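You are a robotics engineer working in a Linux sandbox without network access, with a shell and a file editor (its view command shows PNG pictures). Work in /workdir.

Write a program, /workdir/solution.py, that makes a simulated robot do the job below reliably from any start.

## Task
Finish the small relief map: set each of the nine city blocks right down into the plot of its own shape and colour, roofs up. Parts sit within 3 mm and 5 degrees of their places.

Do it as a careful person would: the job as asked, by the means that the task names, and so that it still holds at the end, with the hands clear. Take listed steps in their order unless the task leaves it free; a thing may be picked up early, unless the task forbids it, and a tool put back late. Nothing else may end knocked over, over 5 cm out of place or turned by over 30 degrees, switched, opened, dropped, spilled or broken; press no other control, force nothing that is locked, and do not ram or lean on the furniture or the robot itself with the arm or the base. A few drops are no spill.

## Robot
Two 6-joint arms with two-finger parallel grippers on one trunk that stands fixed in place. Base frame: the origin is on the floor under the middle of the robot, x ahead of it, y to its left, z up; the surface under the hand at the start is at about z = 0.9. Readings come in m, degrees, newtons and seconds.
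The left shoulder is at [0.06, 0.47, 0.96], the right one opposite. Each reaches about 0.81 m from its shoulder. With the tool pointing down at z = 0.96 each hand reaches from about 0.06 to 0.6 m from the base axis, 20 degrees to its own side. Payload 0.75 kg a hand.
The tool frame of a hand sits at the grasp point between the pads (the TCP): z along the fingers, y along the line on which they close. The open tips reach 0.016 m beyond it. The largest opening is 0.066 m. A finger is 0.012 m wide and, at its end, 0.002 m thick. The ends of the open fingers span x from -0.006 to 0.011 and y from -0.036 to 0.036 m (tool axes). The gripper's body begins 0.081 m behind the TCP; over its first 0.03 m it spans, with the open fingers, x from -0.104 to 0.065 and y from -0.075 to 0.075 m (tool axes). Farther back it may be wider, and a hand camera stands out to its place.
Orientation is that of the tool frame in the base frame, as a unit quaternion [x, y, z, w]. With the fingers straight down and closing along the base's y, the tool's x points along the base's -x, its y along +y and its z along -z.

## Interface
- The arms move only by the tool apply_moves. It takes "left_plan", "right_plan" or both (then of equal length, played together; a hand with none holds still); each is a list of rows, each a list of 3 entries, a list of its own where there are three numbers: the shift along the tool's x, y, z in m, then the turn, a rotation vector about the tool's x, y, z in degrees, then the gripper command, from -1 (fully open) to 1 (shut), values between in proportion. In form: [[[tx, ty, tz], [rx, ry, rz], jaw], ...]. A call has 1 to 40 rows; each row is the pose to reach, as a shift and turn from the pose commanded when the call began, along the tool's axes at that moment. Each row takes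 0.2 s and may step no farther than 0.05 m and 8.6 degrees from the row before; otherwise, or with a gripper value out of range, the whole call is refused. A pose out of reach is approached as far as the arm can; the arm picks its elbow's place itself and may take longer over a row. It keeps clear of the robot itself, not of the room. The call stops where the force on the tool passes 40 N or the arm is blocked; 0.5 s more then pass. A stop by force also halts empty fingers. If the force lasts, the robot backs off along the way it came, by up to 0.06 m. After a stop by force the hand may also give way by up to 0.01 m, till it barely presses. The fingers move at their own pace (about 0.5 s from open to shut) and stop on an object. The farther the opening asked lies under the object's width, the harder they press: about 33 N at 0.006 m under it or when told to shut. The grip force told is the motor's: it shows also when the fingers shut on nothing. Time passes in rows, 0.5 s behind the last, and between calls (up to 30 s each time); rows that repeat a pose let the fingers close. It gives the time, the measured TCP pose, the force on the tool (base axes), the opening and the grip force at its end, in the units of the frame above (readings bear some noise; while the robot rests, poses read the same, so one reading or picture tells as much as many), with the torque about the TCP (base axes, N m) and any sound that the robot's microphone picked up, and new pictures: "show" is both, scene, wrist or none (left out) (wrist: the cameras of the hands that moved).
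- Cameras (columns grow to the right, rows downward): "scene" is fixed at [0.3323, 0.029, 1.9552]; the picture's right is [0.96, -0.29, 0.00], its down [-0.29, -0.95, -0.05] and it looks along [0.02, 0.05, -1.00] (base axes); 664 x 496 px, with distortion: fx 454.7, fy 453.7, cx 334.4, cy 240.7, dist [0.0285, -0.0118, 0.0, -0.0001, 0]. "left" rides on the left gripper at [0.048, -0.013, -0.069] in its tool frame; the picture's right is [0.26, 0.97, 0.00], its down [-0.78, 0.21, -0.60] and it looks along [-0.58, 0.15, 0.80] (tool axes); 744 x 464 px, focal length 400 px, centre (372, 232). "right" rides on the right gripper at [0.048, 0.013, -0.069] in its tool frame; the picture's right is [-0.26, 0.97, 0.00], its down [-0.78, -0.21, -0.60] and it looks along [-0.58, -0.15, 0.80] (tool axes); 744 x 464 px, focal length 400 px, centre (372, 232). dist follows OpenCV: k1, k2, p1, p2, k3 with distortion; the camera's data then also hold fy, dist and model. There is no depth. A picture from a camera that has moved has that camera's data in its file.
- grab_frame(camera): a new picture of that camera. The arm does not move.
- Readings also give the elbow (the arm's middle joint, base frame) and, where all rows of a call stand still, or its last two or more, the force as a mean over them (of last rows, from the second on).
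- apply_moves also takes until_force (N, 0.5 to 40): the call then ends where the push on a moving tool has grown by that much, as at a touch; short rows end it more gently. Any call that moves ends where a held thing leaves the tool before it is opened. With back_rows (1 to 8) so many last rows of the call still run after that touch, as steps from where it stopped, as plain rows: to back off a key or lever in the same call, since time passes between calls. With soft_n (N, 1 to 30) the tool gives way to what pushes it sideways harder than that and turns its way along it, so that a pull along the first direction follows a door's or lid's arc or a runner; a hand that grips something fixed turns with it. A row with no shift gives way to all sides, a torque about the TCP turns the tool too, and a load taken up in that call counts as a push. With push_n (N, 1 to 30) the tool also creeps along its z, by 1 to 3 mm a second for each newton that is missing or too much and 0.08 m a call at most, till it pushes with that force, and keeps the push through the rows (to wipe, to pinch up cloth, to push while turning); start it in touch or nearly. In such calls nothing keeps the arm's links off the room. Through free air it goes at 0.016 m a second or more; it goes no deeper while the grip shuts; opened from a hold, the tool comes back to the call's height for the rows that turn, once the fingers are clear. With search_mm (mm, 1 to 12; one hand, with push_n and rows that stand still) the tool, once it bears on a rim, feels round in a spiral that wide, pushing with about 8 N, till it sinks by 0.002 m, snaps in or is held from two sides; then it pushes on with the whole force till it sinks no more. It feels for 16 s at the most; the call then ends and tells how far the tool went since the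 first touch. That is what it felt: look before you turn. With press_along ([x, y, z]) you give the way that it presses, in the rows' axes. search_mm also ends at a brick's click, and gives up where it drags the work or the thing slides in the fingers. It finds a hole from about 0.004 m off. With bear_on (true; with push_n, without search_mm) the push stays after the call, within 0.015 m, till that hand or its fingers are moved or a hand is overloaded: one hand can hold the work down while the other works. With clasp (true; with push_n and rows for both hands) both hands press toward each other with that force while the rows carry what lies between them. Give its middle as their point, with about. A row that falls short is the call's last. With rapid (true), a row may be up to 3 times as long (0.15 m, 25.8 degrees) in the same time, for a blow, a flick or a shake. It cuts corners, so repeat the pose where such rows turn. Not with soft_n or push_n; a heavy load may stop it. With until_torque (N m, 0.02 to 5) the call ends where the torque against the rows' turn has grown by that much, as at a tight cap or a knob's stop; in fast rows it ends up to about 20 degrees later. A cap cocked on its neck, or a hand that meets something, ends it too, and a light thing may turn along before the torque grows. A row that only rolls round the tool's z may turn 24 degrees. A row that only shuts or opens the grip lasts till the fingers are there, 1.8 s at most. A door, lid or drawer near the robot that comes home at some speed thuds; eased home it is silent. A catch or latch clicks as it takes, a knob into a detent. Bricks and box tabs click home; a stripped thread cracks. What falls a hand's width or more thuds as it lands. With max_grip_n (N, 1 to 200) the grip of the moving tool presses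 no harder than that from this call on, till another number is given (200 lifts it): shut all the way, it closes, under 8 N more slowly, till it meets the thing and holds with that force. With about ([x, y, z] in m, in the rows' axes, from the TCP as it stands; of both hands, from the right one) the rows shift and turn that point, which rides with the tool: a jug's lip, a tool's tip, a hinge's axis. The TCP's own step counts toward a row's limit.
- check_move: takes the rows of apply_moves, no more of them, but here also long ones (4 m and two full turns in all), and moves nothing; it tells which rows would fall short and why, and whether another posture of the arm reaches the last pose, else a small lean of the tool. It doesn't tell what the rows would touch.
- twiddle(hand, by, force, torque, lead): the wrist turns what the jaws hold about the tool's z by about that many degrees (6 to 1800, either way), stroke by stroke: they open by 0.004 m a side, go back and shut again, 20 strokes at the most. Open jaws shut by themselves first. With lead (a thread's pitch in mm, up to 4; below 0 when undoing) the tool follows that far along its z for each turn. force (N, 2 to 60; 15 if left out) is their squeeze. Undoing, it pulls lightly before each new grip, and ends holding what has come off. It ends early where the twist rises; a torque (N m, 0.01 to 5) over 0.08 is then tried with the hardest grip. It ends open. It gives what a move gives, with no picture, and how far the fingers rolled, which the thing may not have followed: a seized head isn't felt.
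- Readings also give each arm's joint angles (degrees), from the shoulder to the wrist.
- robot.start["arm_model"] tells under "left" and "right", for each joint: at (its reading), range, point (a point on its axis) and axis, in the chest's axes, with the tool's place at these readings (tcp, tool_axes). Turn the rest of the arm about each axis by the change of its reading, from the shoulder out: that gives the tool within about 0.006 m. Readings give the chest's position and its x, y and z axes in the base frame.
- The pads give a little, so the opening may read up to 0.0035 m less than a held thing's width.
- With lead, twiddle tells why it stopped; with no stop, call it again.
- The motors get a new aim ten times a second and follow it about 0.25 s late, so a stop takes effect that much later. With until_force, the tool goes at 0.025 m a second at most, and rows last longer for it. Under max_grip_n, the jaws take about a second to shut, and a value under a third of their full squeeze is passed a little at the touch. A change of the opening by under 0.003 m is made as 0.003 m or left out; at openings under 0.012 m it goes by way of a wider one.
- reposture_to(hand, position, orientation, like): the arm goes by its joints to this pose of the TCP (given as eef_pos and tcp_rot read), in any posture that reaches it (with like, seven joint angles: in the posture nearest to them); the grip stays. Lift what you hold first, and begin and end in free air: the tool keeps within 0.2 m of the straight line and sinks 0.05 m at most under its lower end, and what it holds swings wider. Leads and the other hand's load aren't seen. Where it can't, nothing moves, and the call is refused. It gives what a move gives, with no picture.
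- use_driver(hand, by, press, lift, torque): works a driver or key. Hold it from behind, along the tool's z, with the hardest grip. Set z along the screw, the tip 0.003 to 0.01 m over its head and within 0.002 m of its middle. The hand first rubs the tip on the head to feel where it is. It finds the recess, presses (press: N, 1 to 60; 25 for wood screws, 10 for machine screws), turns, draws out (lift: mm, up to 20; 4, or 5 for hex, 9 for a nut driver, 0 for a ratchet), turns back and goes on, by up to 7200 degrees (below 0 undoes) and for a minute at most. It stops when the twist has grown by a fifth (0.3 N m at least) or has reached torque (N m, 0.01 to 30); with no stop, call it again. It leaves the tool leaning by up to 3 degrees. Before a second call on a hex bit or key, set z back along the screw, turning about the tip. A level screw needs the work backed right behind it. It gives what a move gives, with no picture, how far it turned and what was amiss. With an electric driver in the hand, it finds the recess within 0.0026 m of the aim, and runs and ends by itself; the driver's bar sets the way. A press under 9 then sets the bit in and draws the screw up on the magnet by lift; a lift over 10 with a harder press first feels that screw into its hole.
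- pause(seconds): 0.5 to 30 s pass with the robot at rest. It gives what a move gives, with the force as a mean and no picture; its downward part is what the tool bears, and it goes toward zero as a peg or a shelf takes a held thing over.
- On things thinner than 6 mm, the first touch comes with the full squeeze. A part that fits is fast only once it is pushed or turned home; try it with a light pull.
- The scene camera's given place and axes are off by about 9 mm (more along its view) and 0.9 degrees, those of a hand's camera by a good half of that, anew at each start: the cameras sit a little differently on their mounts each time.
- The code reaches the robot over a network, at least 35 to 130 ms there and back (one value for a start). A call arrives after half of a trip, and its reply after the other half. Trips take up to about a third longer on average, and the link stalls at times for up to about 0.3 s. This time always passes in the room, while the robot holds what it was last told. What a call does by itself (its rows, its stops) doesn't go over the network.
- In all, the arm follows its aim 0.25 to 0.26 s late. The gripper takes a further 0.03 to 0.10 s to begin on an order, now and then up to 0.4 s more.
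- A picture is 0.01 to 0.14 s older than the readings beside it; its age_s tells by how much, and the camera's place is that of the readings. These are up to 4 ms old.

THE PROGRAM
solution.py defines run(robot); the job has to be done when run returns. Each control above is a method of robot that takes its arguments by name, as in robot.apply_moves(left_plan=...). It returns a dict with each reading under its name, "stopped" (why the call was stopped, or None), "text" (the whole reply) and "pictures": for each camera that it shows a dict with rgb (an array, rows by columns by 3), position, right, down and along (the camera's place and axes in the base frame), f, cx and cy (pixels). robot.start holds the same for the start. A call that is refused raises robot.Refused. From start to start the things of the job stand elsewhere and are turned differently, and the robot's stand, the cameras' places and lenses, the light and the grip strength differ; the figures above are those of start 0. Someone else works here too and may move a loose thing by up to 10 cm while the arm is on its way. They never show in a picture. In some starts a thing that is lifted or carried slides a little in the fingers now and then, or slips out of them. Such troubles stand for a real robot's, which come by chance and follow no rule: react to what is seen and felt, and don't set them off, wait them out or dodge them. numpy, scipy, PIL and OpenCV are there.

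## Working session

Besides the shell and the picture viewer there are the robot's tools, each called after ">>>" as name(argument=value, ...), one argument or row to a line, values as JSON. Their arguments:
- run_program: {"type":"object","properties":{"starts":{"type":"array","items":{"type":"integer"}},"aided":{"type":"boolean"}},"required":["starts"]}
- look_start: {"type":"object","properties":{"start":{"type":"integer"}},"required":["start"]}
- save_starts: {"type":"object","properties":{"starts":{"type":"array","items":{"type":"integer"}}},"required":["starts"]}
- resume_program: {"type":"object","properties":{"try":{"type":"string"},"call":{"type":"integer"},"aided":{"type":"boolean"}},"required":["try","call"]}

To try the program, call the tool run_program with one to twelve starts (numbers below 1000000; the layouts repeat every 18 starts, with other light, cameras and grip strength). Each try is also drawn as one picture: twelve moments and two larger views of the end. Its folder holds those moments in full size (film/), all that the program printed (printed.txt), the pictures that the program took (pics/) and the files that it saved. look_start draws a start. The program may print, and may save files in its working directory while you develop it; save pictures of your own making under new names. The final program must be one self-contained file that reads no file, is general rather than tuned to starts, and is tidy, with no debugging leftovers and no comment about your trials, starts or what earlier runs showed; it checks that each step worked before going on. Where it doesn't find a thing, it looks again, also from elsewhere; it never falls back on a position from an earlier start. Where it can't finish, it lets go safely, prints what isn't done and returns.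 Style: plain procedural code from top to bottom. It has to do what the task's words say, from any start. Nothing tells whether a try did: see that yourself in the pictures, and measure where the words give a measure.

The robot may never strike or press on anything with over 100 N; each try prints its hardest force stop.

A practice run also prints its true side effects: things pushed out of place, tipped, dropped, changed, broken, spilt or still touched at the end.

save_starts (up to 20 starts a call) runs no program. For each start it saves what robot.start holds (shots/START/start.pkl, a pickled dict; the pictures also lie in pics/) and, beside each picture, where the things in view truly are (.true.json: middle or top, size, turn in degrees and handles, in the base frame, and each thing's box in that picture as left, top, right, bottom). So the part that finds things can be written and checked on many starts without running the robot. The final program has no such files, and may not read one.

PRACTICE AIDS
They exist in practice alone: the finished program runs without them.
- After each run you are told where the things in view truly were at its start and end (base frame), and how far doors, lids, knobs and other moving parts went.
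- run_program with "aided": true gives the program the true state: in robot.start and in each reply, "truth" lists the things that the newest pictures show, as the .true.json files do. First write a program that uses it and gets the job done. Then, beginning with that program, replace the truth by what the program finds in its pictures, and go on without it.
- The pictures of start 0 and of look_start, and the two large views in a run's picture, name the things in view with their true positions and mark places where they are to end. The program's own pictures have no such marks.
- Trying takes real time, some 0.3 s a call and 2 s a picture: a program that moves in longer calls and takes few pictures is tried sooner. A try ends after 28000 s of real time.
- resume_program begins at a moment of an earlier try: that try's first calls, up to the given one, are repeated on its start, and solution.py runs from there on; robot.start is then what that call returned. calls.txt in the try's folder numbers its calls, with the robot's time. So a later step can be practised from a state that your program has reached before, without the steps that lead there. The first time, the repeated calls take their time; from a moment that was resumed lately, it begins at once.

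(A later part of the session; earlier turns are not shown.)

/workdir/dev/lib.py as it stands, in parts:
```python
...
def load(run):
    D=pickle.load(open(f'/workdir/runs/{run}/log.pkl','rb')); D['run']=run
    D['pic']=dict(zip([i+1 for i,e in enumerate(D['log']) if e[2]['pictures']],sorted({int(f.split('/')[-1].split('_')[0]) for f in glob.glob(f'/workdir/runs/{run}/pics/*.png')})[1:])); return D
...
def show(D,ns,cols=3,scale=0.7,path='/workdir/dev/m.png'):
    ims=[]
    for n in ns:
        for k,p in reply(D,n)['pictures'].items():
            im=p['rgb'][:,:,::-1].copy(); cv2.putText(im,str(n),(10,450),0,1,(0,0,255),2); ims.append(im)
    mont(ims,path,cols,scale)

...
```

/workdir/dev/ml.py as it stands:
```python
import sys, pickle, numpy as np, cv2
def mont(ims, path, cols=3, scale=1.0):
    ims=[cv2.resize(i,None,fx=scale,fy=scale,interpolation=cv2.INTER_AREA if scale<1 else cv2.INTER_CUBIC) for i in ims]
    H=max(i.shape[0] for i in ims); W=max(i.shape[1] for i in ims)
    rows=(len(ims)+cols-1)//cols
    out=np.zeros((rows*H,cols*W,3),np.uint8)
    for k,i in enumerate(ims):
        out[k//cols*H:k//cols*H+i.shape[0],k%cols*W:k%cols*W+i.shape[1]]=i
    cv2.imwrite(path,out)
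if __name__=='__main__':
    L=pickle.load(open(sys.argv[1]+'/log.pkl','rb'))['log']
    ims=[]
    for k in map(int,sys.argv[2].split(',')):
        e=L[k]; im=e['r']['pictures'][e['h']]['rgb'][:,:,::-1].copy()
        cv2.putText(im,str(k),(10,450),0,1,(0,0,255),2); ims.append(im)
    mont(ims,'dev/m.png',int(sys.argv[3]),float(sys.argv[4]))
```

```bash
cd /workdir && awk -F'[][]' '$2>=264 && $2<=300' runs/022_start34/notes.txt | grep -v "hunt . -1" | cut -c1-170; echo; awk -F'[][]' '$2>=275 && $2<=311' runs/022_start9/notes.txt | cut -c1-170; cat > dev/t2.py <<'E'
exec(open('/workdir/dev/lib.py').read())
D=load('022_start34')
ns=[n for n in sorted(D['views']) if 266<=n<=287 or 424<=n<=431]; print(ns)
show(D,ns[:9],3,0.6)
E
python dev/t2.py
```

```text
[264] scene board 0.77 [-1.39  3.01  8.61  0.16  0.09  0.06]
[264] === block 0 right True 1.6 [0.47 0.  ] seated [2, 3, 4, 6, 7, 8]
[266]     block 0 0.97 [ 0.12 -0.7   0.92 -1.2  -0.2   0.05]
[266]    lead [-0.12 -0.07 -0.04 -0.   -0.   -0.  ]
[274]    at grasp [-0.17  0.62 -0.65  0.17  0.06  0.22] 0.016
[275]    width 37.0 36.5
[276]    !! stopped in row 5 (right hand): the held thing left the tool; the commanded pose is now the measured one ['stopped in row 5 (right hand): the held thing left t
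[277]   LOST 0 [ 0.49 -0.08  1.  ]
[280]     board 0.92 [-0.08 -0.   -0.1   0.25  0.   -0.05]
[280]     hunt 0 0.55 (array([ 0.38, -0.06,  0.94]), 34)
[283]     board 0.90 [ 0.01  0.1   0.3   0.    0.09 -0.01]
[283]     hunt 0 0.65 (array([ 0.5 , -0.01,  0.91]), 6)
[283]     fallen 0 0.73 (array([ 0.5 , -0.02,  0.92]), 179)
[286]     board 0.91 [-0.12 -0.06  0.15 -0.03  0.06  0.03]
[286]     hunt 0 0.60 (array([ 0.5 , -0.01,  0.91]), 8)
[286]     fallen 0 0.76 (array([ 0.5 , -0.08,  0.95]), 90)
[288] scene board 0.78 [-1.25  3.12  9.34  0.23  0.14  0.06]
[288]   scene block 0 0.58 [ 0.43 -0.13] 85.0688289139651
[290]     board 0.87 [ 0.2   0.11 -0.05 -0.04 -0.06 -0.07]
[290]     hunt 0 0.60 (array([ 0.42, -0.12,  0.94]), 21)
[293]     board 0.89 [-0.26 -0.03  0.25  0.02  0.13  0.08]
[293]     hunt 0 0.59 (array([ 0.43, -0.13,  0.93]), 1)
[293]     fallen 0 0.59 (array([ 0.42, -0.11,  0.92]), 179)
[296]     board 0.87 [ 0.57 -0.03 -0.13  0.09 -0.01  0.03]
[296]     hunt 0 0.67 (array([ 0.43, -0.13,  0.93]), 14)
[296]     fallen 0 0.57 (array([ 0.43, -0.12,  0.94]), 179)
[298] scene board 0.78 [-1.75  3.06  9.29  0.24  0.14  0.03]
[298]   scene block 0 0.56 [0.51 0.01] -94.88351453427431
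[300]     board 0.87 [-0.98 -0.57 -0.14  0.05  0.01  0.04]
[300]     hunt 0 0.73 (array([ 0.5 , -0.  ,  0.91]), 1)
[300]     hunt 5 0.24 (array([0.56, 0.05, 0.9 ]), 1)

[280]    dip [2.49 3.25] [3.52 8.63 8.23]
[286]     held 0.87 [-0.52 -0.   -0.1   0.01  1.69  0.02]
[286]     board 0.80 [-0.01 -0.34  0.78  0.13  0.05  0.24]
[286]    rel [-1.1  -1.03  6.89 -3.94  3.53  0.04] F [-0.1, 3.4, 4.9]
[286]    snug [0.46 1.23] [2.99 7.33 7.68]
[292]     held 0.86 [-0.16 -0.   -0.04 -0.02  0.43 -0.01]
[292]     board 0.79 [ 0.15  0.24  1.04  0.04  0.08 -0.02]
[292]    rel [ 0.16 -0.55  6.09 -3.09  2.9  -0.14] F [4.5, 9.3, 5.9]
[292]    snug [-0.49  0.73] [2.93 6.39 6.79]
[298]     held 0.86 [-0.03 -0.01  0.01 -0.02  0.11  0.01]
[298]     board 0.78 [ 0.05  0.17  0.95  0.05  0.09 -0.13]
[298]    rel [ 0.28 -0.4   5.75 -2.65  2.67 -0.08] F [2.3, 7.2, 7.0]
[298]    snug [-0.48  0.51] [2.9  5.95 6.48]
[303]     held 0.86 [-0.02 -0.01 -0.   -0.03  0.02 -0.  ]
[303]     board 0.81 [ 0.49  0.45  0.92  0.07 -0.07  0.06]
[303]    rel [-0.02 -0.53  5.02 -2.34  2.7  -0.11] F [-0.6, 5.2, 11.6]
[303]    deep [-0.3   0.67] [2.24 5.08 5.9 ] yaw -0.16
[308]     held 0.86 [ 0.04 -0.02  0.02 -0.05 -0.19 -0.01]
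[308]     board 0.80 [ 0.01  0.28  1.04  0.04 -0.07 -0.09]
[308]    rel [ 0.19 -0.36  4.38 -1.81  1.9  -0.12] F [-11.8, -3.3, 9.5]
[308]    deep [-0.41  0.47] [2.38 4.49 4.93] yaw -0.15
[309]    !! stopped in row 2 (right hand): the force on the tool passed its limit at 40 N (the readings are from after the stop); the commanded pose is now the measured o
[311]     block 4 0.98 [-0.27  2.09 -0.5   0.34  0.27  0.47]
[311]     board 0.82 [0.17 1.95 0.88 0.08 0.06 0.24]
[311]    released [-0.46  0.18 -0.35  0.3   0.14  0.23]
[311] === block 0 right False 6.1 [0.17 0.  ] seated [1, 3, 4, 5, 7, 8]
[266, 277, 280, 283, 286, 425, 428, 431]
```

View /workdir/dev/m.png

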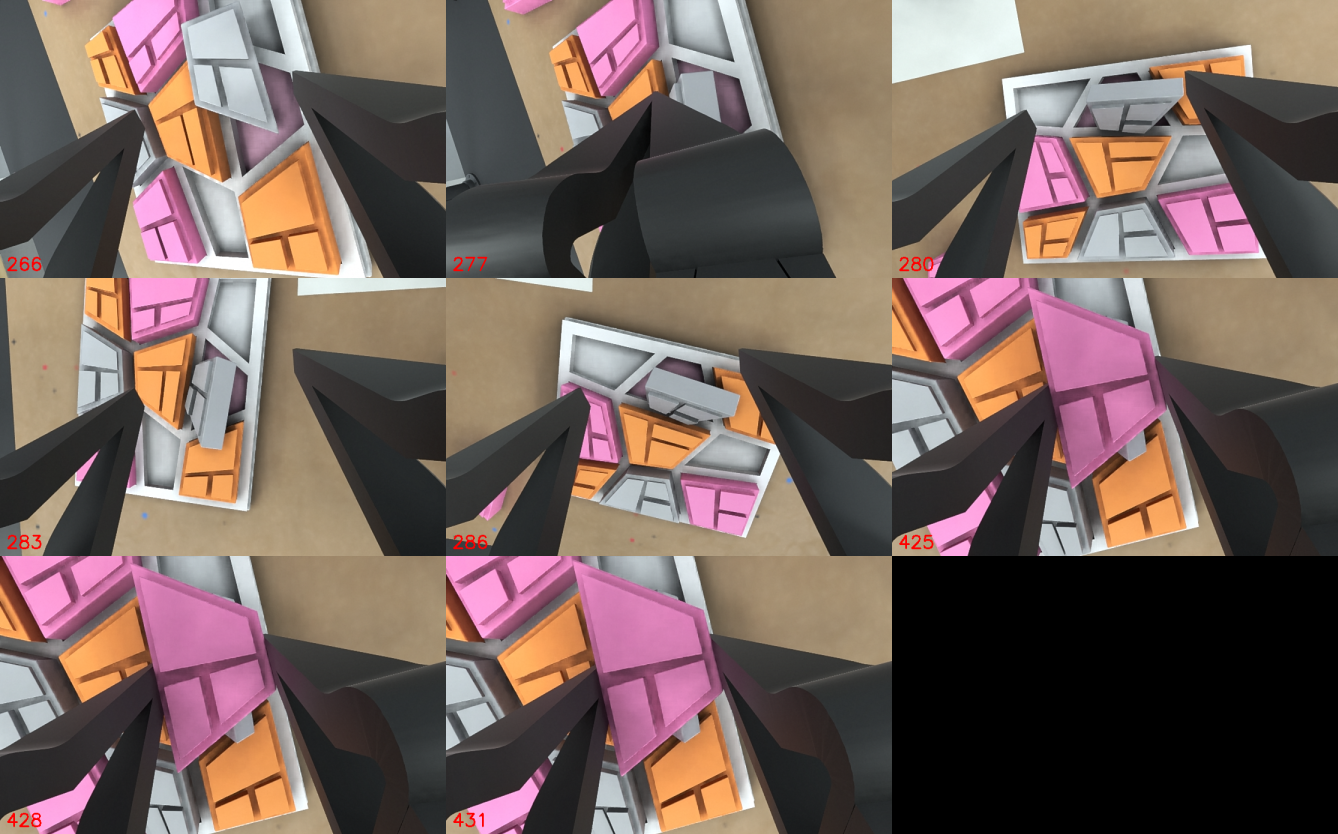

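```bash
cd /workdir && ls && ls src dev && wc -l src/*
```

```text
dev
pics
runs
shots
solution.py
src
start0
dev:
blk0.py
blk1.pkl
blk1.py
blkobs.pkl
board0.pkl
board0.py
board1.pkl
board1.py
build.py
cal.pkl
cal2.pkl
cal2.py
finger0.py
held.pkl
held_data.py
jdata.pkl
jdata.py
kin.py
lib.py
m.png
ml.py
mont.py
mont0.png
mont1.png
mont2.png
plot.py
rect.py
sol_v1.py
sol_v2.py
sol_v3.py
sol_v4.py
sol_v6.py
sol_v7.py
summ.py
t.py
t2.py
t3.py
t_clut.py
t_fing.py
t_lash.py
t_plan.py
t_scene.py
t_tau.py
tip.py
trace.py
vis.py

src:
a_model.py
b_vision.py
c_motion.py
d_plan.py
e_calib.py
f_see.py
g_work.py
z_blind.py
z_dev.py
z_exp1.py
z_exp2.py
z_stress.py
  243 src/a_model.py
  192 src/b_vision.py
  129 src/c_motion.py
  351 src/d_plan.py
   80 src/e_calib.py
  252 src/f_see.py
  308 src/g_work.py
    7 src/z_blind.py
   38 src/z_dev.py
  103 src/z_exp1.py
   32 src/z_exp2.py
   49 src/z_stress.py
 1784 total
```

```bash
cd /workdir && cat src/g_work.py
```

```text
# ---------------------------------------------------------------- handling a block
# 'load' tells which block a hand holds, where it came from, its pose in the tool
# frame and, over the board, where its seat was last seen.

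DEPTH = STREET - FLOOR


def holding(rig, load):
    return gap_of(rig, load['hand']) > 0.012


def load_pose(rig, load):
    return tool_pose(rig, load['hand']) @ load['held']


def bring(rig, load, pose, marks, across, upright, tries):
    """Creep till the marked corners of the held block are that near to where this pose has them."""
    corners = apply(load['held'], ring(BLOCKS[load['index']]['quad'], 0)[marks, 0])
    return settle(rig, load['hand'], pose @ inverse(load['held']), corners, across, upright, tries)


def watch(rig, world, load, with_board=True):
    """Look at the held block and at the board. Returns whether they were found."""
    hand, index = load['hand'], load['index']
    view, tool = look(rig, hand), tool_pose(rig, hand)
    pose = see_held(view, world, index, tool, load['held']) if holding(rig, load) else None
    if pose is None:
        return False
    load['held'] = inverse(tool) @ pose
    if with_board:
        board = see_board(view, world, moved(pose, BLOCKS[index]['solids']))
        if board is None:
            return False
        load['seat'] = board @ BLOCKS[index]['seat']
        note('   rel', dd(load['seat'], pose), 'F', rig['reply'][hand + '_ft_force'])
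    return True


def withdraw(rig, hand):
    start = tool_pose(rig, hand)
    go(rig, hand, [start @ shift(0, 0, -0.02), above(start)], 0.02)


def pick_up(rig, world, hand, index, grasp):
    """Take a block and lift it. Returns the load, or None with the world brought up to date."""
    guess = world['loose'][index]
    approach(rig, world, hand, above(guess @ grasp['pose']))
    pose = see_block(look(rig, hand), world, index, guess)
    note('   lead', dd(tool_pose(rig, hand), aim_of(rig, hand)))
    if pose is None:
        look_for(rig, world, index, guess[:3, 3])
        return None
    world['loose'][index], goal = pose, pose @ grasp['pose']
    if work_cost(rig, world, hand, goal) == math.inf:
        return None
    room = finger_room(world, index, goal, grasp['width'])
    rig[hand]['opening'] = min(grasp['width'] + max(room, 0.005), OPEN)
    near, tips = goal @ shift(0, 0, -0.026), FINGERTIP + [[0, -0.025, 0], [0, 0.025, 0]]
    go(rig, hand, [near], 0.02)
    settle(rig, hand, near, tips, max(room / 6, 0.001), 0.004)
    nudge(rig, hand, [goal @ shift(0, 0, -0.002)], 0.01)
    settle(rig, hand, goal, tips, 0.0015, 0.0008, 8)
    note('   at grasp', dd(goal, tool_pose(rig, hand)), room)
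    load = dict(hand=hand, index=index, origin=pose, held=inverse(tool_pose(rig, hand)) @ pose)
    if np.linalg.norm((goal - tool_pose(rig, hand))[:3, 3]) < 0.005:
        set_opening(rig, hand, 0)
        note('   width %.1f %.1f' % (1000 * gap_of(rig, hand), 1000 * grasp['width']))
        if abs(gap_of(rig, hand) - grasp['width']) < 0.01:
            forget(world, index)
            go(rig, hand, [raised(goal, 0.028), above(goal)], 0.015)
            return load
    set_opening(rig, hand, rig[hand]['opening'] or grasp['width'] + 0.008)
    withdraw(rig, hand)
    look_for(rig, world, index, pose[:3, 3])
    return None


def corner_cost(rig, world, load, corner):
    """Best is a pointed corner whose push neither turns the board nor takes it farther from where it stood."""
    block = BLOCKS[load['index']]
    quad, seat = block['quad'], world['board'] @ block['seat']
    sides = unit(quad[[corner - 1, (corner + 1) % 4]] - quad[corner])
    push = -unit(sides.sum(0))
    lever = abs(np.linalg.det([push, quad[corner] + block['seat'][:2, 3]]))
    astray = (world['board'] - world['origin'])[:2, 3] @ seat[:2, :2] @ push
    return (math.degrees(math.acos(sides[0] @ sides[1])) / 18 + lever / 0.06 + astray / 0.02 + 1.5 * load['tried'].count(corner)
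            + 2 * dip_cost(rig, world, load['hand'], load['index'], inverse(load['held']), corner))


def insert(rig, world, load, corner):
    """Dip a corner into the plot, slide it home, and let the rest down. Returns whether the block is within its walls."""
    hand, index = load['hand'], load['index']
    block, marks = BLOCKS[index], [corner, corner, corner - 1, (corner + 1) % 4]
    walls = block['solids'][0, [(corner - 1) % 4, corner]]

    def at(gap, height, part=1.0):
        return load['seat'] @ tilted(block, corner, gap, height, part)

    def corners():
        return underside(load['seat'], index, load_pose(rig, load))[marks]

    def gaps():
        return walls[:, 3] - walls[:, :3] @ corners()[0]

    go(rig, hand, [raised(at(0.0025, DEPTH), height) @ inverse(load['held']) for height in (0.022, 0.012)], 0.015)
    for _ in range(3):
        nudge(rig, hand, [at(0.0025, DEPTH + 0.006) @ inverse(load['held'])], 0.01)
        bring(rig, load, at(0.0025, DEPTH + 0.003), marks, 0.0012, 0.002, 6)
        if not watch(rig, world, load):
            return False
        miss = corners() - underside(load['seat'], index, at(0.0025, DEPTH + 0.003))[marks]
        note('   above', miss[1:].ravel() * 1000)
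        if np.abs(miss[:, :2]).max() < 0.003 and np.ptp(miss[:, 2]) < 0.002:
            break
        if np.ptp(miss[:, 2]) > 0.012:
            return False
    else:
        return False
    bring(rig, load, at(0.0025, DEPTH + 0.002), marks, 0.0012, 0.002, 4)
    bring(rig, load, at(0.0025, 0.0026), marks, 0.002, 0.001, 6)
    note('   dip', gaps() * 1000, corners()[1:, 2] * 1000)
    if corners()[0, 2] > DEPTH - 0.0015:
        return False
    for _ in range(3):
        bring(rig, load, at(-0.0008, 0.0016), marks, 0.0009, 0.0013, 5)
        if not watch(rig, world, load):
            return False
        note('   snug', gaps() * 1000, corners()[1:, 2] * 1000)
        if gaps().min() < -0.0015 or (corners()[0, 2] > DEPTH - 0.0007 and gaps().min() < -0.0006):
            return False
        if gaps().max() < 0.0003 and corners()[0, 2] < DEPTH - 0.001:
            break
    for _ in range(2):
        if corners()[:, 2].max() < DEPTH - 0.0012 and gaps().max() < 0.0009:
            break
        bring(rig, load, at(-0.0007, 0.0002, 0.75), marks, 0.001, 0.0008, 4)
        if not watch(rig, world, load):
            return False
        note('   deep', gaps() * 1000, corners()[1:, 2] * 1000, 'yaw %.2f' % heading(inverse(load['seat']) @ load_pose(rig, load)))
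    return corners()[0, 2] < DEPTH - 0.002 and np.abs(gaps()).max() < 0.0012


def set_into_plot(rig, world, load):
    """Carry the load to its plot and set it in. Returns whether it was let go there."""
    hand, index = load['hand'], load['index']
    load['tried'], first_hold = [], load['held']
    for _ in range(4):
        map_known(world, but=index)
        goal = world['board'] @ BLOCKS[index]['seat'] @ inverse(load['held'])
        if not holding(rig, load) or angle_between(first_hold, load['held']) > 22 or work_cost(rig, world, hand, goal) == math.inf:
            return False
        travel(rig, world, hand, above(goal), level=True)
        if not watch(rig, world, load):
            return False
        cost, corner = min((corner_cost(rig, world, load, corner), corner) for corner in range(4))
        note('  corner', corner, '%.1f' % cost)
        if cost == math.inf:
            return False
        load['tried'].append(corner)
        if insert(rig, world, load, corner):
            set_opening(rig, hand, gap_of(rig, hand) + 0.006)
            withdraw(rig, hand)
            view = look(rig, hand)
            pose = see_block(view, world, index, load['seat'], 0.008)
            board = None if pose is None else see_board(view, world, moved(pose, BLOCKS[index]['solids']))
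            if board is None:
                look_for(rig, world, index, load['seat'][:3, 3])
            else:
                note('   released', dd(board @ BLOCKS[index]['seat'], pose))
                book(world, board, index, pose)
            return True
        go(rig, hand, [raised(tool_pose(rig, hand), 0.025)], 0.015)
    return False


def put_down(rig, world, load, back):
    """Put the load down on the table: back at its origin, or where it can best be taken for its plot.
    Returns whether it was let go there."""
    hand, index, origin = load['hand'], load['index'], load['origin']
    for attempt in range(3):
        map_known(world, but=index)
        grip, pose = inverse(load['held']), lying(*origin[:2, 3], heading(origin))
        picks = [(0, hand, dict(pose=grip, width=gap_of(rig, hand)))]
        if not back or (origin - pose)[2, 3] > 0.004 or work_cost(rig, world, hand, pose @ grip) > 3:
            pose = best_stop(rig, world, index, picks, places_of(rig, world, index))[2]
        pose = best_turn(rig, world, index, picks)[2] if pose is None else pose
        pose = origin if pose is None else pose
        note('  put down', pose[:3, 3], heading(pose), round(lean(pose)))
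        travel(rig, world, hand, above(pose @ grip), level=True, height=CRUISE + 0.035 * (lean(origin) > 20))
        watch(rig, world, load, with_board=False)
        if not holding(rig, load):
            return False
        if angle_between(inverse(grip), load['held']) > 6 and attempt < 2:
            continue
        go(rig, hand, [raised(pose, height) @ inverse(load['held']) for height in (0.028, 0.012)], 0.015)
        bring(rig, load, raised(pose, 0.0005), [0, 1, 2, 3], 0.004, 0.001, 5)
        note('   down', dd(pose, load_pose(rig, load)))
        if (load_pose(rig, load) - pose)[2, 3] < 0.006:
            break
        cv2.circle(world['bare'], map_cells(pose[None, :3, 3])[0].tolist(), 8, 0, -1)
        back = False
    world['loose'][index] = shift(*(load_pose(rig, load) - pose)[:2, 3], 0) @ pose
    set_opening(rig, hand, gap_of(rig, hand) + 0.012)
    withdraw(rig, hand)
    if lean(pose) > 3:
        look_for(rig, world, index, pose[:3, 3])
    return True


def carry(rig, world, index, hand, grasp, to_plot):
    """One carry of a block, to its plot or to a stop on the way. Returns whether it went as planned."""
    load = pick_up(rig, world, hand, index, grasp)
    if load is None:
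        world['failed'].append(('pick', index, hand, grasp['number']))
        return False
    seen = watch(rig, world, load, with_board=False)
    if seen and to_plot and set_into_plot(rig, world, load):
        return True
    if holding(rig, load) and to_plot:
        world['failed'].append(('place', index, hand, grasp['number']))
    if holding(rig, load) and put_down(rig, world, load, back=to_plot):
        world['stops'].append(index)
        return not to_plot
    note('  LOST', index, tool_pose(rig, hand)[:3, 3])
    look_for(rig, world, index, load_pose(rig, load)[:3, 3])
    return False


# ---------------------------------------------------------------- the job

def prepare(rig, world):
    """Find the board, calibrate the arms on it and tie the scene camera to them. Returns whether that worked."""
    for _ in range(3):
        view, board = scene_view(rig, world)
        if board is None:
            map_clutter(world, view)
            board = look_for_board(rig, world)
        if board is None:
            continue
        world['board'] = board
        map_clutter(world, view)
        map_known(world)
        if not calibrate(rig, world):
            continue
        view, board = scene_view(rig, world)
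        board = world['board'] if board is None else board
        if np.linalg.norm((board - world['board'])[:3, 3]) < 0.06:
            world.update(origin=world['board'], scene_error=world['board'] @ inverse(board))
            view['pose'] = world['scene_error'] @ view['pose']
            survey(world, view)
            map_clutter(world, view)
            return True
    return False


def resurvey(rig, world):
    view, board = scene_view(rig, world)
    if board is not None and np.linalg.norm((board - world['board'])[:3, 3]) > 0.012:
        world['board'] = board
    survey(world, view)
    map_clutter(world, view)


def set_blocks(rig, world):
    """Carry blocks till all are seen to sit in their plots or nothing more can be done.
    Those that lie loose on the board come first, then the easiest."""
    idle, smooth = 0, True
    for _ in range(60):
        if len(world['seated']) == len(BLOCKS) and check_board(rig, world):
            return
        if missing(world) or idle or not smooth:
            resurvey(rig, world)
        plans = [(*plan_block(rig, world, index), index) for index in world['loose']]
        cost, hand, grasp, to_plot, index = min(plans, default=(math.inf,) * 5,
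                                                key=lambda plan: plan[0] - 30 * lies_over(world, plan[4], BOARD['quad']))
        if index in world['guessed'] and cost > 10:
            look_for(rig, world, index, world['loose'][index][:3, 3])
        elif cost < math.inf:
            idle = 0
            note('=== block', index, hand, to_plot, '%.1f' % cost, grasp['pose'][2, :2], 'seated', sorted(world['seated']))
            map_known(world, but=index)
            smooth = carry(rig, world, index, hand, grasp, to_plot)
        elif idle < 3:
            idle += 1
            for index, pose in list(world['loose'].items()):
                look_for(rig, world, index, pose[:3, 3])
            for point in ROUND if idle == 2 else []:
                if missing(world):
                    look_for(rig, world, missing(world)[0], point)
        else:
            return


def run(robot):
    rig = make_rig(robot)
    bare = np.zeros(MAP_POINTS.shape[:2], np.float32)
    world = dict(board=lying(0.48, 0, 0), scene_error=np.eye(4), loose={}, seated={}, known=bare, clutter=bare,
                 guessed=set(), failed=[], stops=[], empty=[])
    if prepare(rig, world):
        set_blocks(rig, world)
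    else:
        print('The board was not found, or not seen well enough.')
    for hand in HANDS:
        park(rig, world, hand)
    left = ['%s block %d' % (block['colour'], index + 1) for index, block in enumerate(BLOCKS) if index not in world['seated']]
    print('Not set: %s.' % ', '.join(left) if left else 'All nine blocks sit in their plots.')
```

```bash
cd /workdir && cat src/f_see.py
```

```text
# ---------------------------------------------------------------- finding things

SURE = 0.74
# Where the hands look for what the scene camera does not show.
ROUND = [np.array([x, y, TABLE + 0.02]) for y in (-0.1, -0.3, -0.5, 0.1, 0.3, 0.5) for x in (0.36, 0.55)]
NUDGES = np.array([shift(*way) for way in np.mgrid[-8:9:2, -8:9:2, -8:9:2].reshape(3, -1).T / 1000])
PIVOTS = np.array([about_tips([0, pitch, 0]) for pitch in (-7, -3.5, 3.5, 7)])
SLIDES = np.array([shift(x, 0, z) @ about_tips([0, pitch, 0]) for x in np.arange(-0.02, 0.021, 0.002)
                   for z in np.arange(-0.01, 0.011, 0.002) for pitch in range(-24, 25, 4)])
SWIVELS = np.array([shift(x, y, z) @ about_tips([roll, 0, yaw]) for x in (-0.004, 0, 0.004) for y in (-0.004, -0.002, 0, 0.002, 0.004)
                    for z in (-0.004, 0, 0.004) for roll in range(-20, 21, 5) for yaw in range(-18, 19, 3)])


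def rocked(view, block, start, best, others):
    """The best fit so far or, if that is in doubt, a clearly better one of a block that leans some way from this start."""
    if best[1] > 0.88:
        return best
    top = shift(0, 0, block['top'])
    starts = [start @ top @ turn('z', yaw) @ turn('x', angle) @ turn('z', -yaw) @ inverse(top)
              for angle in (10, 22) for yaw in range(0, 360, 45)]
    found = best_fit(view, block, starts, doubt(8, 10), others, 0.9, 0.005)
    return found if found[1] > best[1] + 0.03 else best


def see_held(view, world, index, tool, held):
    """The pose of the block in the fingers, even if it has slid, or None."""
    block, streets = BLOCKS[index], moved(world['board'], BOARD['solids'], -0.0007)
    pose, support = fit(view, block, tool @ held, doubt(3, 5), others=streets)
    for moves, enough in ((PIVOTS, 0.9), (SLIDES, 0.84), (SWIVELS, 0.78), (SLIDES, 0.72)):
        if support < enough:
            starts = scan(view, block, pose, tool @ moves @ inverse(tool), 5)[:6]
            found = best_fit(view, block, starts, doubt(3, 5), streets, 0.88)
            pose, support = found if found[1] > support + 0.02 else (pose, support)
    note('    held %.2f' % support, dd(tool @ held, pose))
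    return pose if support > 0.62 else None


def board_starts(view, world, pose, span, yaws, cell):
    """Where the board may be, by its streets and by the blocks in it."""
    models = [BOARD] + [board_model(world['seated'])] * bool(world['seated'])
    return [start for hits in zip(*[search(view, model, pose, span, yaws, cell, 3) for model in models]) for _, start in hits]


def see_board(view, world, others=NOTHING):
    """The board as this picture shows it, or None. The world keeps it lying flat."""
    others = np.concatenate([others] + [moved(pose, BLOCKS[index]['solids']) for index, pose in world['loose'].items()])
    for span, yaws, cell in ((0.02, np.arange(-6, 6.1, 1.0), 0.0015), (0.13, range(-44, 45, 2), 0.002)):
        starts = [world['board']] + board_starts(view, world, world['board'], span, yaws, cell)
        board, support = best_fit(view, board_model(world['seated']), starts, doubt([4, 4, 0.8], [0.3, 0.3, 2]), others, 0.96)
        note('    board %.2f' % support, dd(world['board'], board))
        if support > 0.55:
            world['board'] = shift(*board[:2, 3], world['board'][2, 3]) @ turn('z', heading(board))
            return board
    return None


def covers(world, index):
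    """The solids that may hide a part of this block."""
    return np.concatenate([solids_of(world, index), moved(world['board'], BOARD['solids'], -0.001)])


def see_block(view, world, index, pose, span=0.012):
    """The pose of a block that lies about there, or None."""
    block, flat = BLOCKS[index], lean(pose) < 3 and pose[2, 3] < TABLE + 0.005
    if lean(pose) < 40:
        starts = [start for _, start in search(view, block, pose, span, range(-15, 16, 3), 0.001, 2)]
    else:
        starts = list(scan(view, block, pose, NUDGES, 5)[:6])
    others = covers(world, index)
    best = best_fit(view, block, starts + [pose], doubt([3, 3, 2], [1, 1, 4]) if flat else doubt(4, 5), others)
    found, support = best if flat else rocked(view, block, best[0], best, others)
    note('    block %d %.2f' % (index, support), dd(pose, found))
    return found if support > SURE else None


def underside(seat, index, pose):
    """The corners of a block's underside about its seat."""
    return apply(inverse(seat) @ pose, ring(BLOCKS[index]['quad'], 0)[:, 0])


def forget(world, index):
    world['seated'].pop(index, None)
    world['loose'].pop(index, None)
    world['guessed'].discard(index)


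def book(world, board, index, pose):
    """Enter a block as set or as loose; guesses that had another block there are dropped."""
    forget(world, index)
    for other, guess in list(world['loose'].items()):
        if np.linalg.norm((guess - pose)[:3, 3] * [1, 1, 2]) < 0.026:
            forget(world, other)
    corners = underside(board @ BLOCKS[index]['seat'], index, pose)
    if np.abs(corners[:, :2] - BLOCKS[index]['quad']).max() < 0.003 and corners[:, 2].max() < 0.0033:
        world['seated'][index] = BLOCKS[index]['seat'] @ shift(*np.clip((corners[:, :2] - BLOCKS[index]['quad']).mean(0), -PLAY, PLAY), 0)
    else:
        world['loose'][index] = pose


def missing(world):
    return [index for index in range(len(BLOCKS)) if index not in world['seated'] and index not in world['loose']]


def scene_view(rig, world):
    """A scene picture with both hands out of the way, and the board's place in it, or None."""
    for hand in HANDS:
        park(rig, world, hand)
    view = make_view(rig['robot'].grab_frame(camera='scene')['pictures']['scene'])
    view['pose'] = world['scene_error'] @ view['pose']
    starts = board_starts(view, world, lying(0.48, 0, 0), (0.3, 0.5), range(0, 360, 3), 0.003)
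    board, support = best_fit(view, board_model(world['seated']), starts, doubt([5, 5, 25], [0.5, 0.5, 3]), NOTHING, 0.75, 0.007)
    note('scene board %.2f' % support, dd(world['board'], board))
    if support < 0.55:
        return view, None
    onto_table = shift(*view['pose'][:3, 2] * (TABLE - board[2, 3]) / view['pose'][2, 2])
    view['pose'] = onto_table @ view['pose']
    return view, lying(*(onto_table @ board)[:2, 3], heading(board))


def scene_guesses(view, world, index):
    """(score, pose) of the places in the scene picture that look like this block and are not taken by another."""
    block, guesses = BLOCKS[index], []
    taken = [pose[:2, 3] for model, pose in things(world, index)[1:]]
    for _, pose in search(view, block, lying(0.5, 0, 0), (0.3, 0.62), range(0, 360, 8), 0.003, 10):
        if all(np.linalg.norm(pose[:2, 3] - place) > 0.025 for place in taken):
            score, pose = search(view, block, pose, 0.008, range(-8, 9, 4), 0.002)[0]
            pose, support = fit(view, block, pose, doubt([3, 3, 1], [0.3, 0.3, 5]))
            on_board = (np.abs((inverse(world['board']) @ pose)[:2, 3]) < BOARD['quad'][2]).all()
            guesses.append((score + 0.5 * support - 0.35 * on_board, lying(*pose[:2, 3], heading(pose))))
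    return sorted(guesses, key=first_of, reverse=True)


def survey(world, view):
    """Give each missing block the place in the scene picture that suits it best; one that got lost is sought nearby first."""
    guesses = []
    for index in missing(world):
        searched = [place for owner, place in world['empty'] if owner == index]
        for score, pose in scene_guesses(view, world, index):
            ways = [np.linalg.norm(pose[:2, 3] - place) for place in searched]
            if score > 0.6 and min(ways, default=1) > 0.04:
                guesses.append((score - 2 * sum(ways[:1]), index, pose))
    for score, index, pose in sorted(guesses, key=first_of, reverse=True):
        if index in missing(world) and all(np.linalg.norm((pose - other)[:2, 3]) > 0.025 for other in world['loose'].values()):
            world['loose'][index] = pose
            world['guessed'].add(index)
            note('  scene block %d %.2f' % (index, score), pose[:2, 3], heading(pose))


def possible(world, index, pose):
    """Whether a block can lie like this without being sunk in the table, the board or a block that is set."""
    block, solids = BLOCKS[index], [BASE] + [moved(seat, BLOCKS[other]['solids']) for other, seat in world['seated'].items()]
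    sunk = inside(moved(world['board'], np.concatenate(solids)), apply(pose, block['patch'] * [1, 1, 0.5]))
    return not sunk and apply(pose, block['edges'][:, 0])[:, 2].min() > TABLE - 0.006


def hunt(view, world, index, point, heights):
    """The pose of a block anywhere about the point, flat or leaning, or None."""
    block, others = BLOCKS[index], covers(world, index)
    hits = [hit for z in heights for hit in search(view, block, shift(*point[:2], TABLE + z), 0.11, range(0, 360, 6), 0.002, 2)]
    starts = [pose for score, pose in sorted(hits, key=first_of, reverse=True)[:6] if score > 0.35 and possible(world, index, pose)]
    best = best_fit(view, block, starts, doubt(5, 6), others, 0.88, 0.004)
    for start in starts[:3] if len(heights) > 1 else []:
        best = rocked(view, block, start, best, others)
        best = rocked(view, block, best[0], best, others)
    pose, support = best
    note('    hunt %d %.2f' % (index, support), None if pose is None else (pose[:3, 3].round(3), round(lean(pose))))
    return pose if support > SURE + 0.04 and possible(world, index, pose) else None


def hunt_fallen(views, world, index, point):
    """The pose of a block that has fallen over about the point, if two pictures agree on it, or None."""
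    block, others, best = BLOCKS[index], covers(world, index), (0, None)
    tiles = [shift(point[0] + x, point[1] + y, TABLE + z) for x in (-0.07, 0, 0.07) for y in (-0.07, 0, 0.07) for z in (0, 0.016)]
    for view, second in (views, views[::-1]):
        hits = [(score, pose @ model['rest']) for model in fallen_models(block) for tile in tiles
                for score, pose in search(view, model, tile, 0.038, range(0, 360, 8), 0.002, 2)]
        for _, start in sorted([hit for hit in hits if possible(world, index, hit[1])], key=first_of, reverse=True)[:60]:
            pose, support = fit(view, block, start, doubt(8, 10), 0.005, others)
            if support > 0.55:
                pose, again = fit(second, block, pose, doubt(5, 5), 0.006, others)
                pose, support = fit(view, block, pose, doubt(2, 3), 0.003, others)
                best = max(best, ((support + again) / 2 * possible(world, index, pose), pose), key=first_of)
    note('    fallen %d %.2f' % (index, best[0]), None if best[1] is None else (best[1][:3, 3].round(3), round(lean(best[1]))))
    return best[1] if best[0] > SURE + 0.04 else None


def look_at(rig, world, point, turn_number=0):
    """A picture of the place by the hand that gets there best; later turns look from other sides. None if no hand can."""
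    map_known(world)
    choices = sorted([(cost, hand, pose) for hand in HANDS for cost, pose in standpoints(rig, world, hand, point, 0.21)], key=first_of)
    choices = [choice for choice in choices if choice[0] < min(choices[0][0] + 5, 14)]
    if not choices:
        return None
    _, hand, pose = choices[5 * turn_number % len(choices)]
    approach(rig, world, hand, pose)
    return look(rig, hand)


def look_for_board(rig, world):
    """The board's place as a hand finds it on its round over the table, or None."""
    for point in ROUND:
        view = look_at(rig, world, point)
        if view is not None:
            board, support = sight_board(view, lying(*point[:2], 0), 0.12, range(0, 360, 3))
            note('    round %.2f' % support, point, board[:3, 3], heading(board))
            if support > SURE:
                return lying(*board[:2, 3], heading(board))
    return None


def look_for(rig, world, index, point):
    """Look for a block about the point, and note the other loose blocks in sight. Returns whether it was found."""
    forget(world, index)
    views = []
    for turn_number in range(3):
        view = look_at(rig, world, np.r_[point[:2], TABLE + 0.02], turn_number)
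        if view is None:
            break
        board = see_board(view, world) if np.linalg.norm(point[:2] - world['board'][:2, 3]) < 0.14 else None
        for other in [other for other in range(len(BLOCKS)) if other not in world['seated']]:
            pose = hunt(view, world, other, point, (0, 0.01, 0.019, 0.028, 0.037) if other == index else (0,))
            if pose is not None:
                book(world, world['board'] if board is None else board, other, pose)
        views.append(view)
        pose = hunt_fallen(views[-2:], world, index, point) if index in missing(world) and turn_number else None
        if pose is not None:
            book(world, world['board'], index, pose)
        if index not in missing(world):
            return True
    world['empty'].append((index, point[:2]))
    return False


def check_board(rig, world):
    """Look at every block that was set. Returns whether all of them still sit in their plots."""
    unseen = set(world['seated'])
    for turn_number in range(4):
        seats = [(world['board'] @ BLOCKS[index]['seat'])[:3, 3] for index in unseen]
        view = look_at(rig, world, np.mean(seats, 0), turn_number) if unseen else None
        board = None if view is None else see_board(view, world)
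        for index in [] if board is None else sorted(unseen):
            seat = board @ BLOCKS[index]['seat']
            if in_picture(view, project(view, apply(inverse(view['pose']) @ seat, BLOCKS[index]['patch']))).all():
                pose = see_block(view, world, index, seat, 0.005)
                if pose is not None:
                    book(world, board, index, pose)
                    unseen.remove(index)
    for index in unseen:
        look_for(rig, world, index, (world['board'] @ BLOCKS[index]['seat'])[:3, 3])
    return len(world['seated']) == len(BLOCKS)
```

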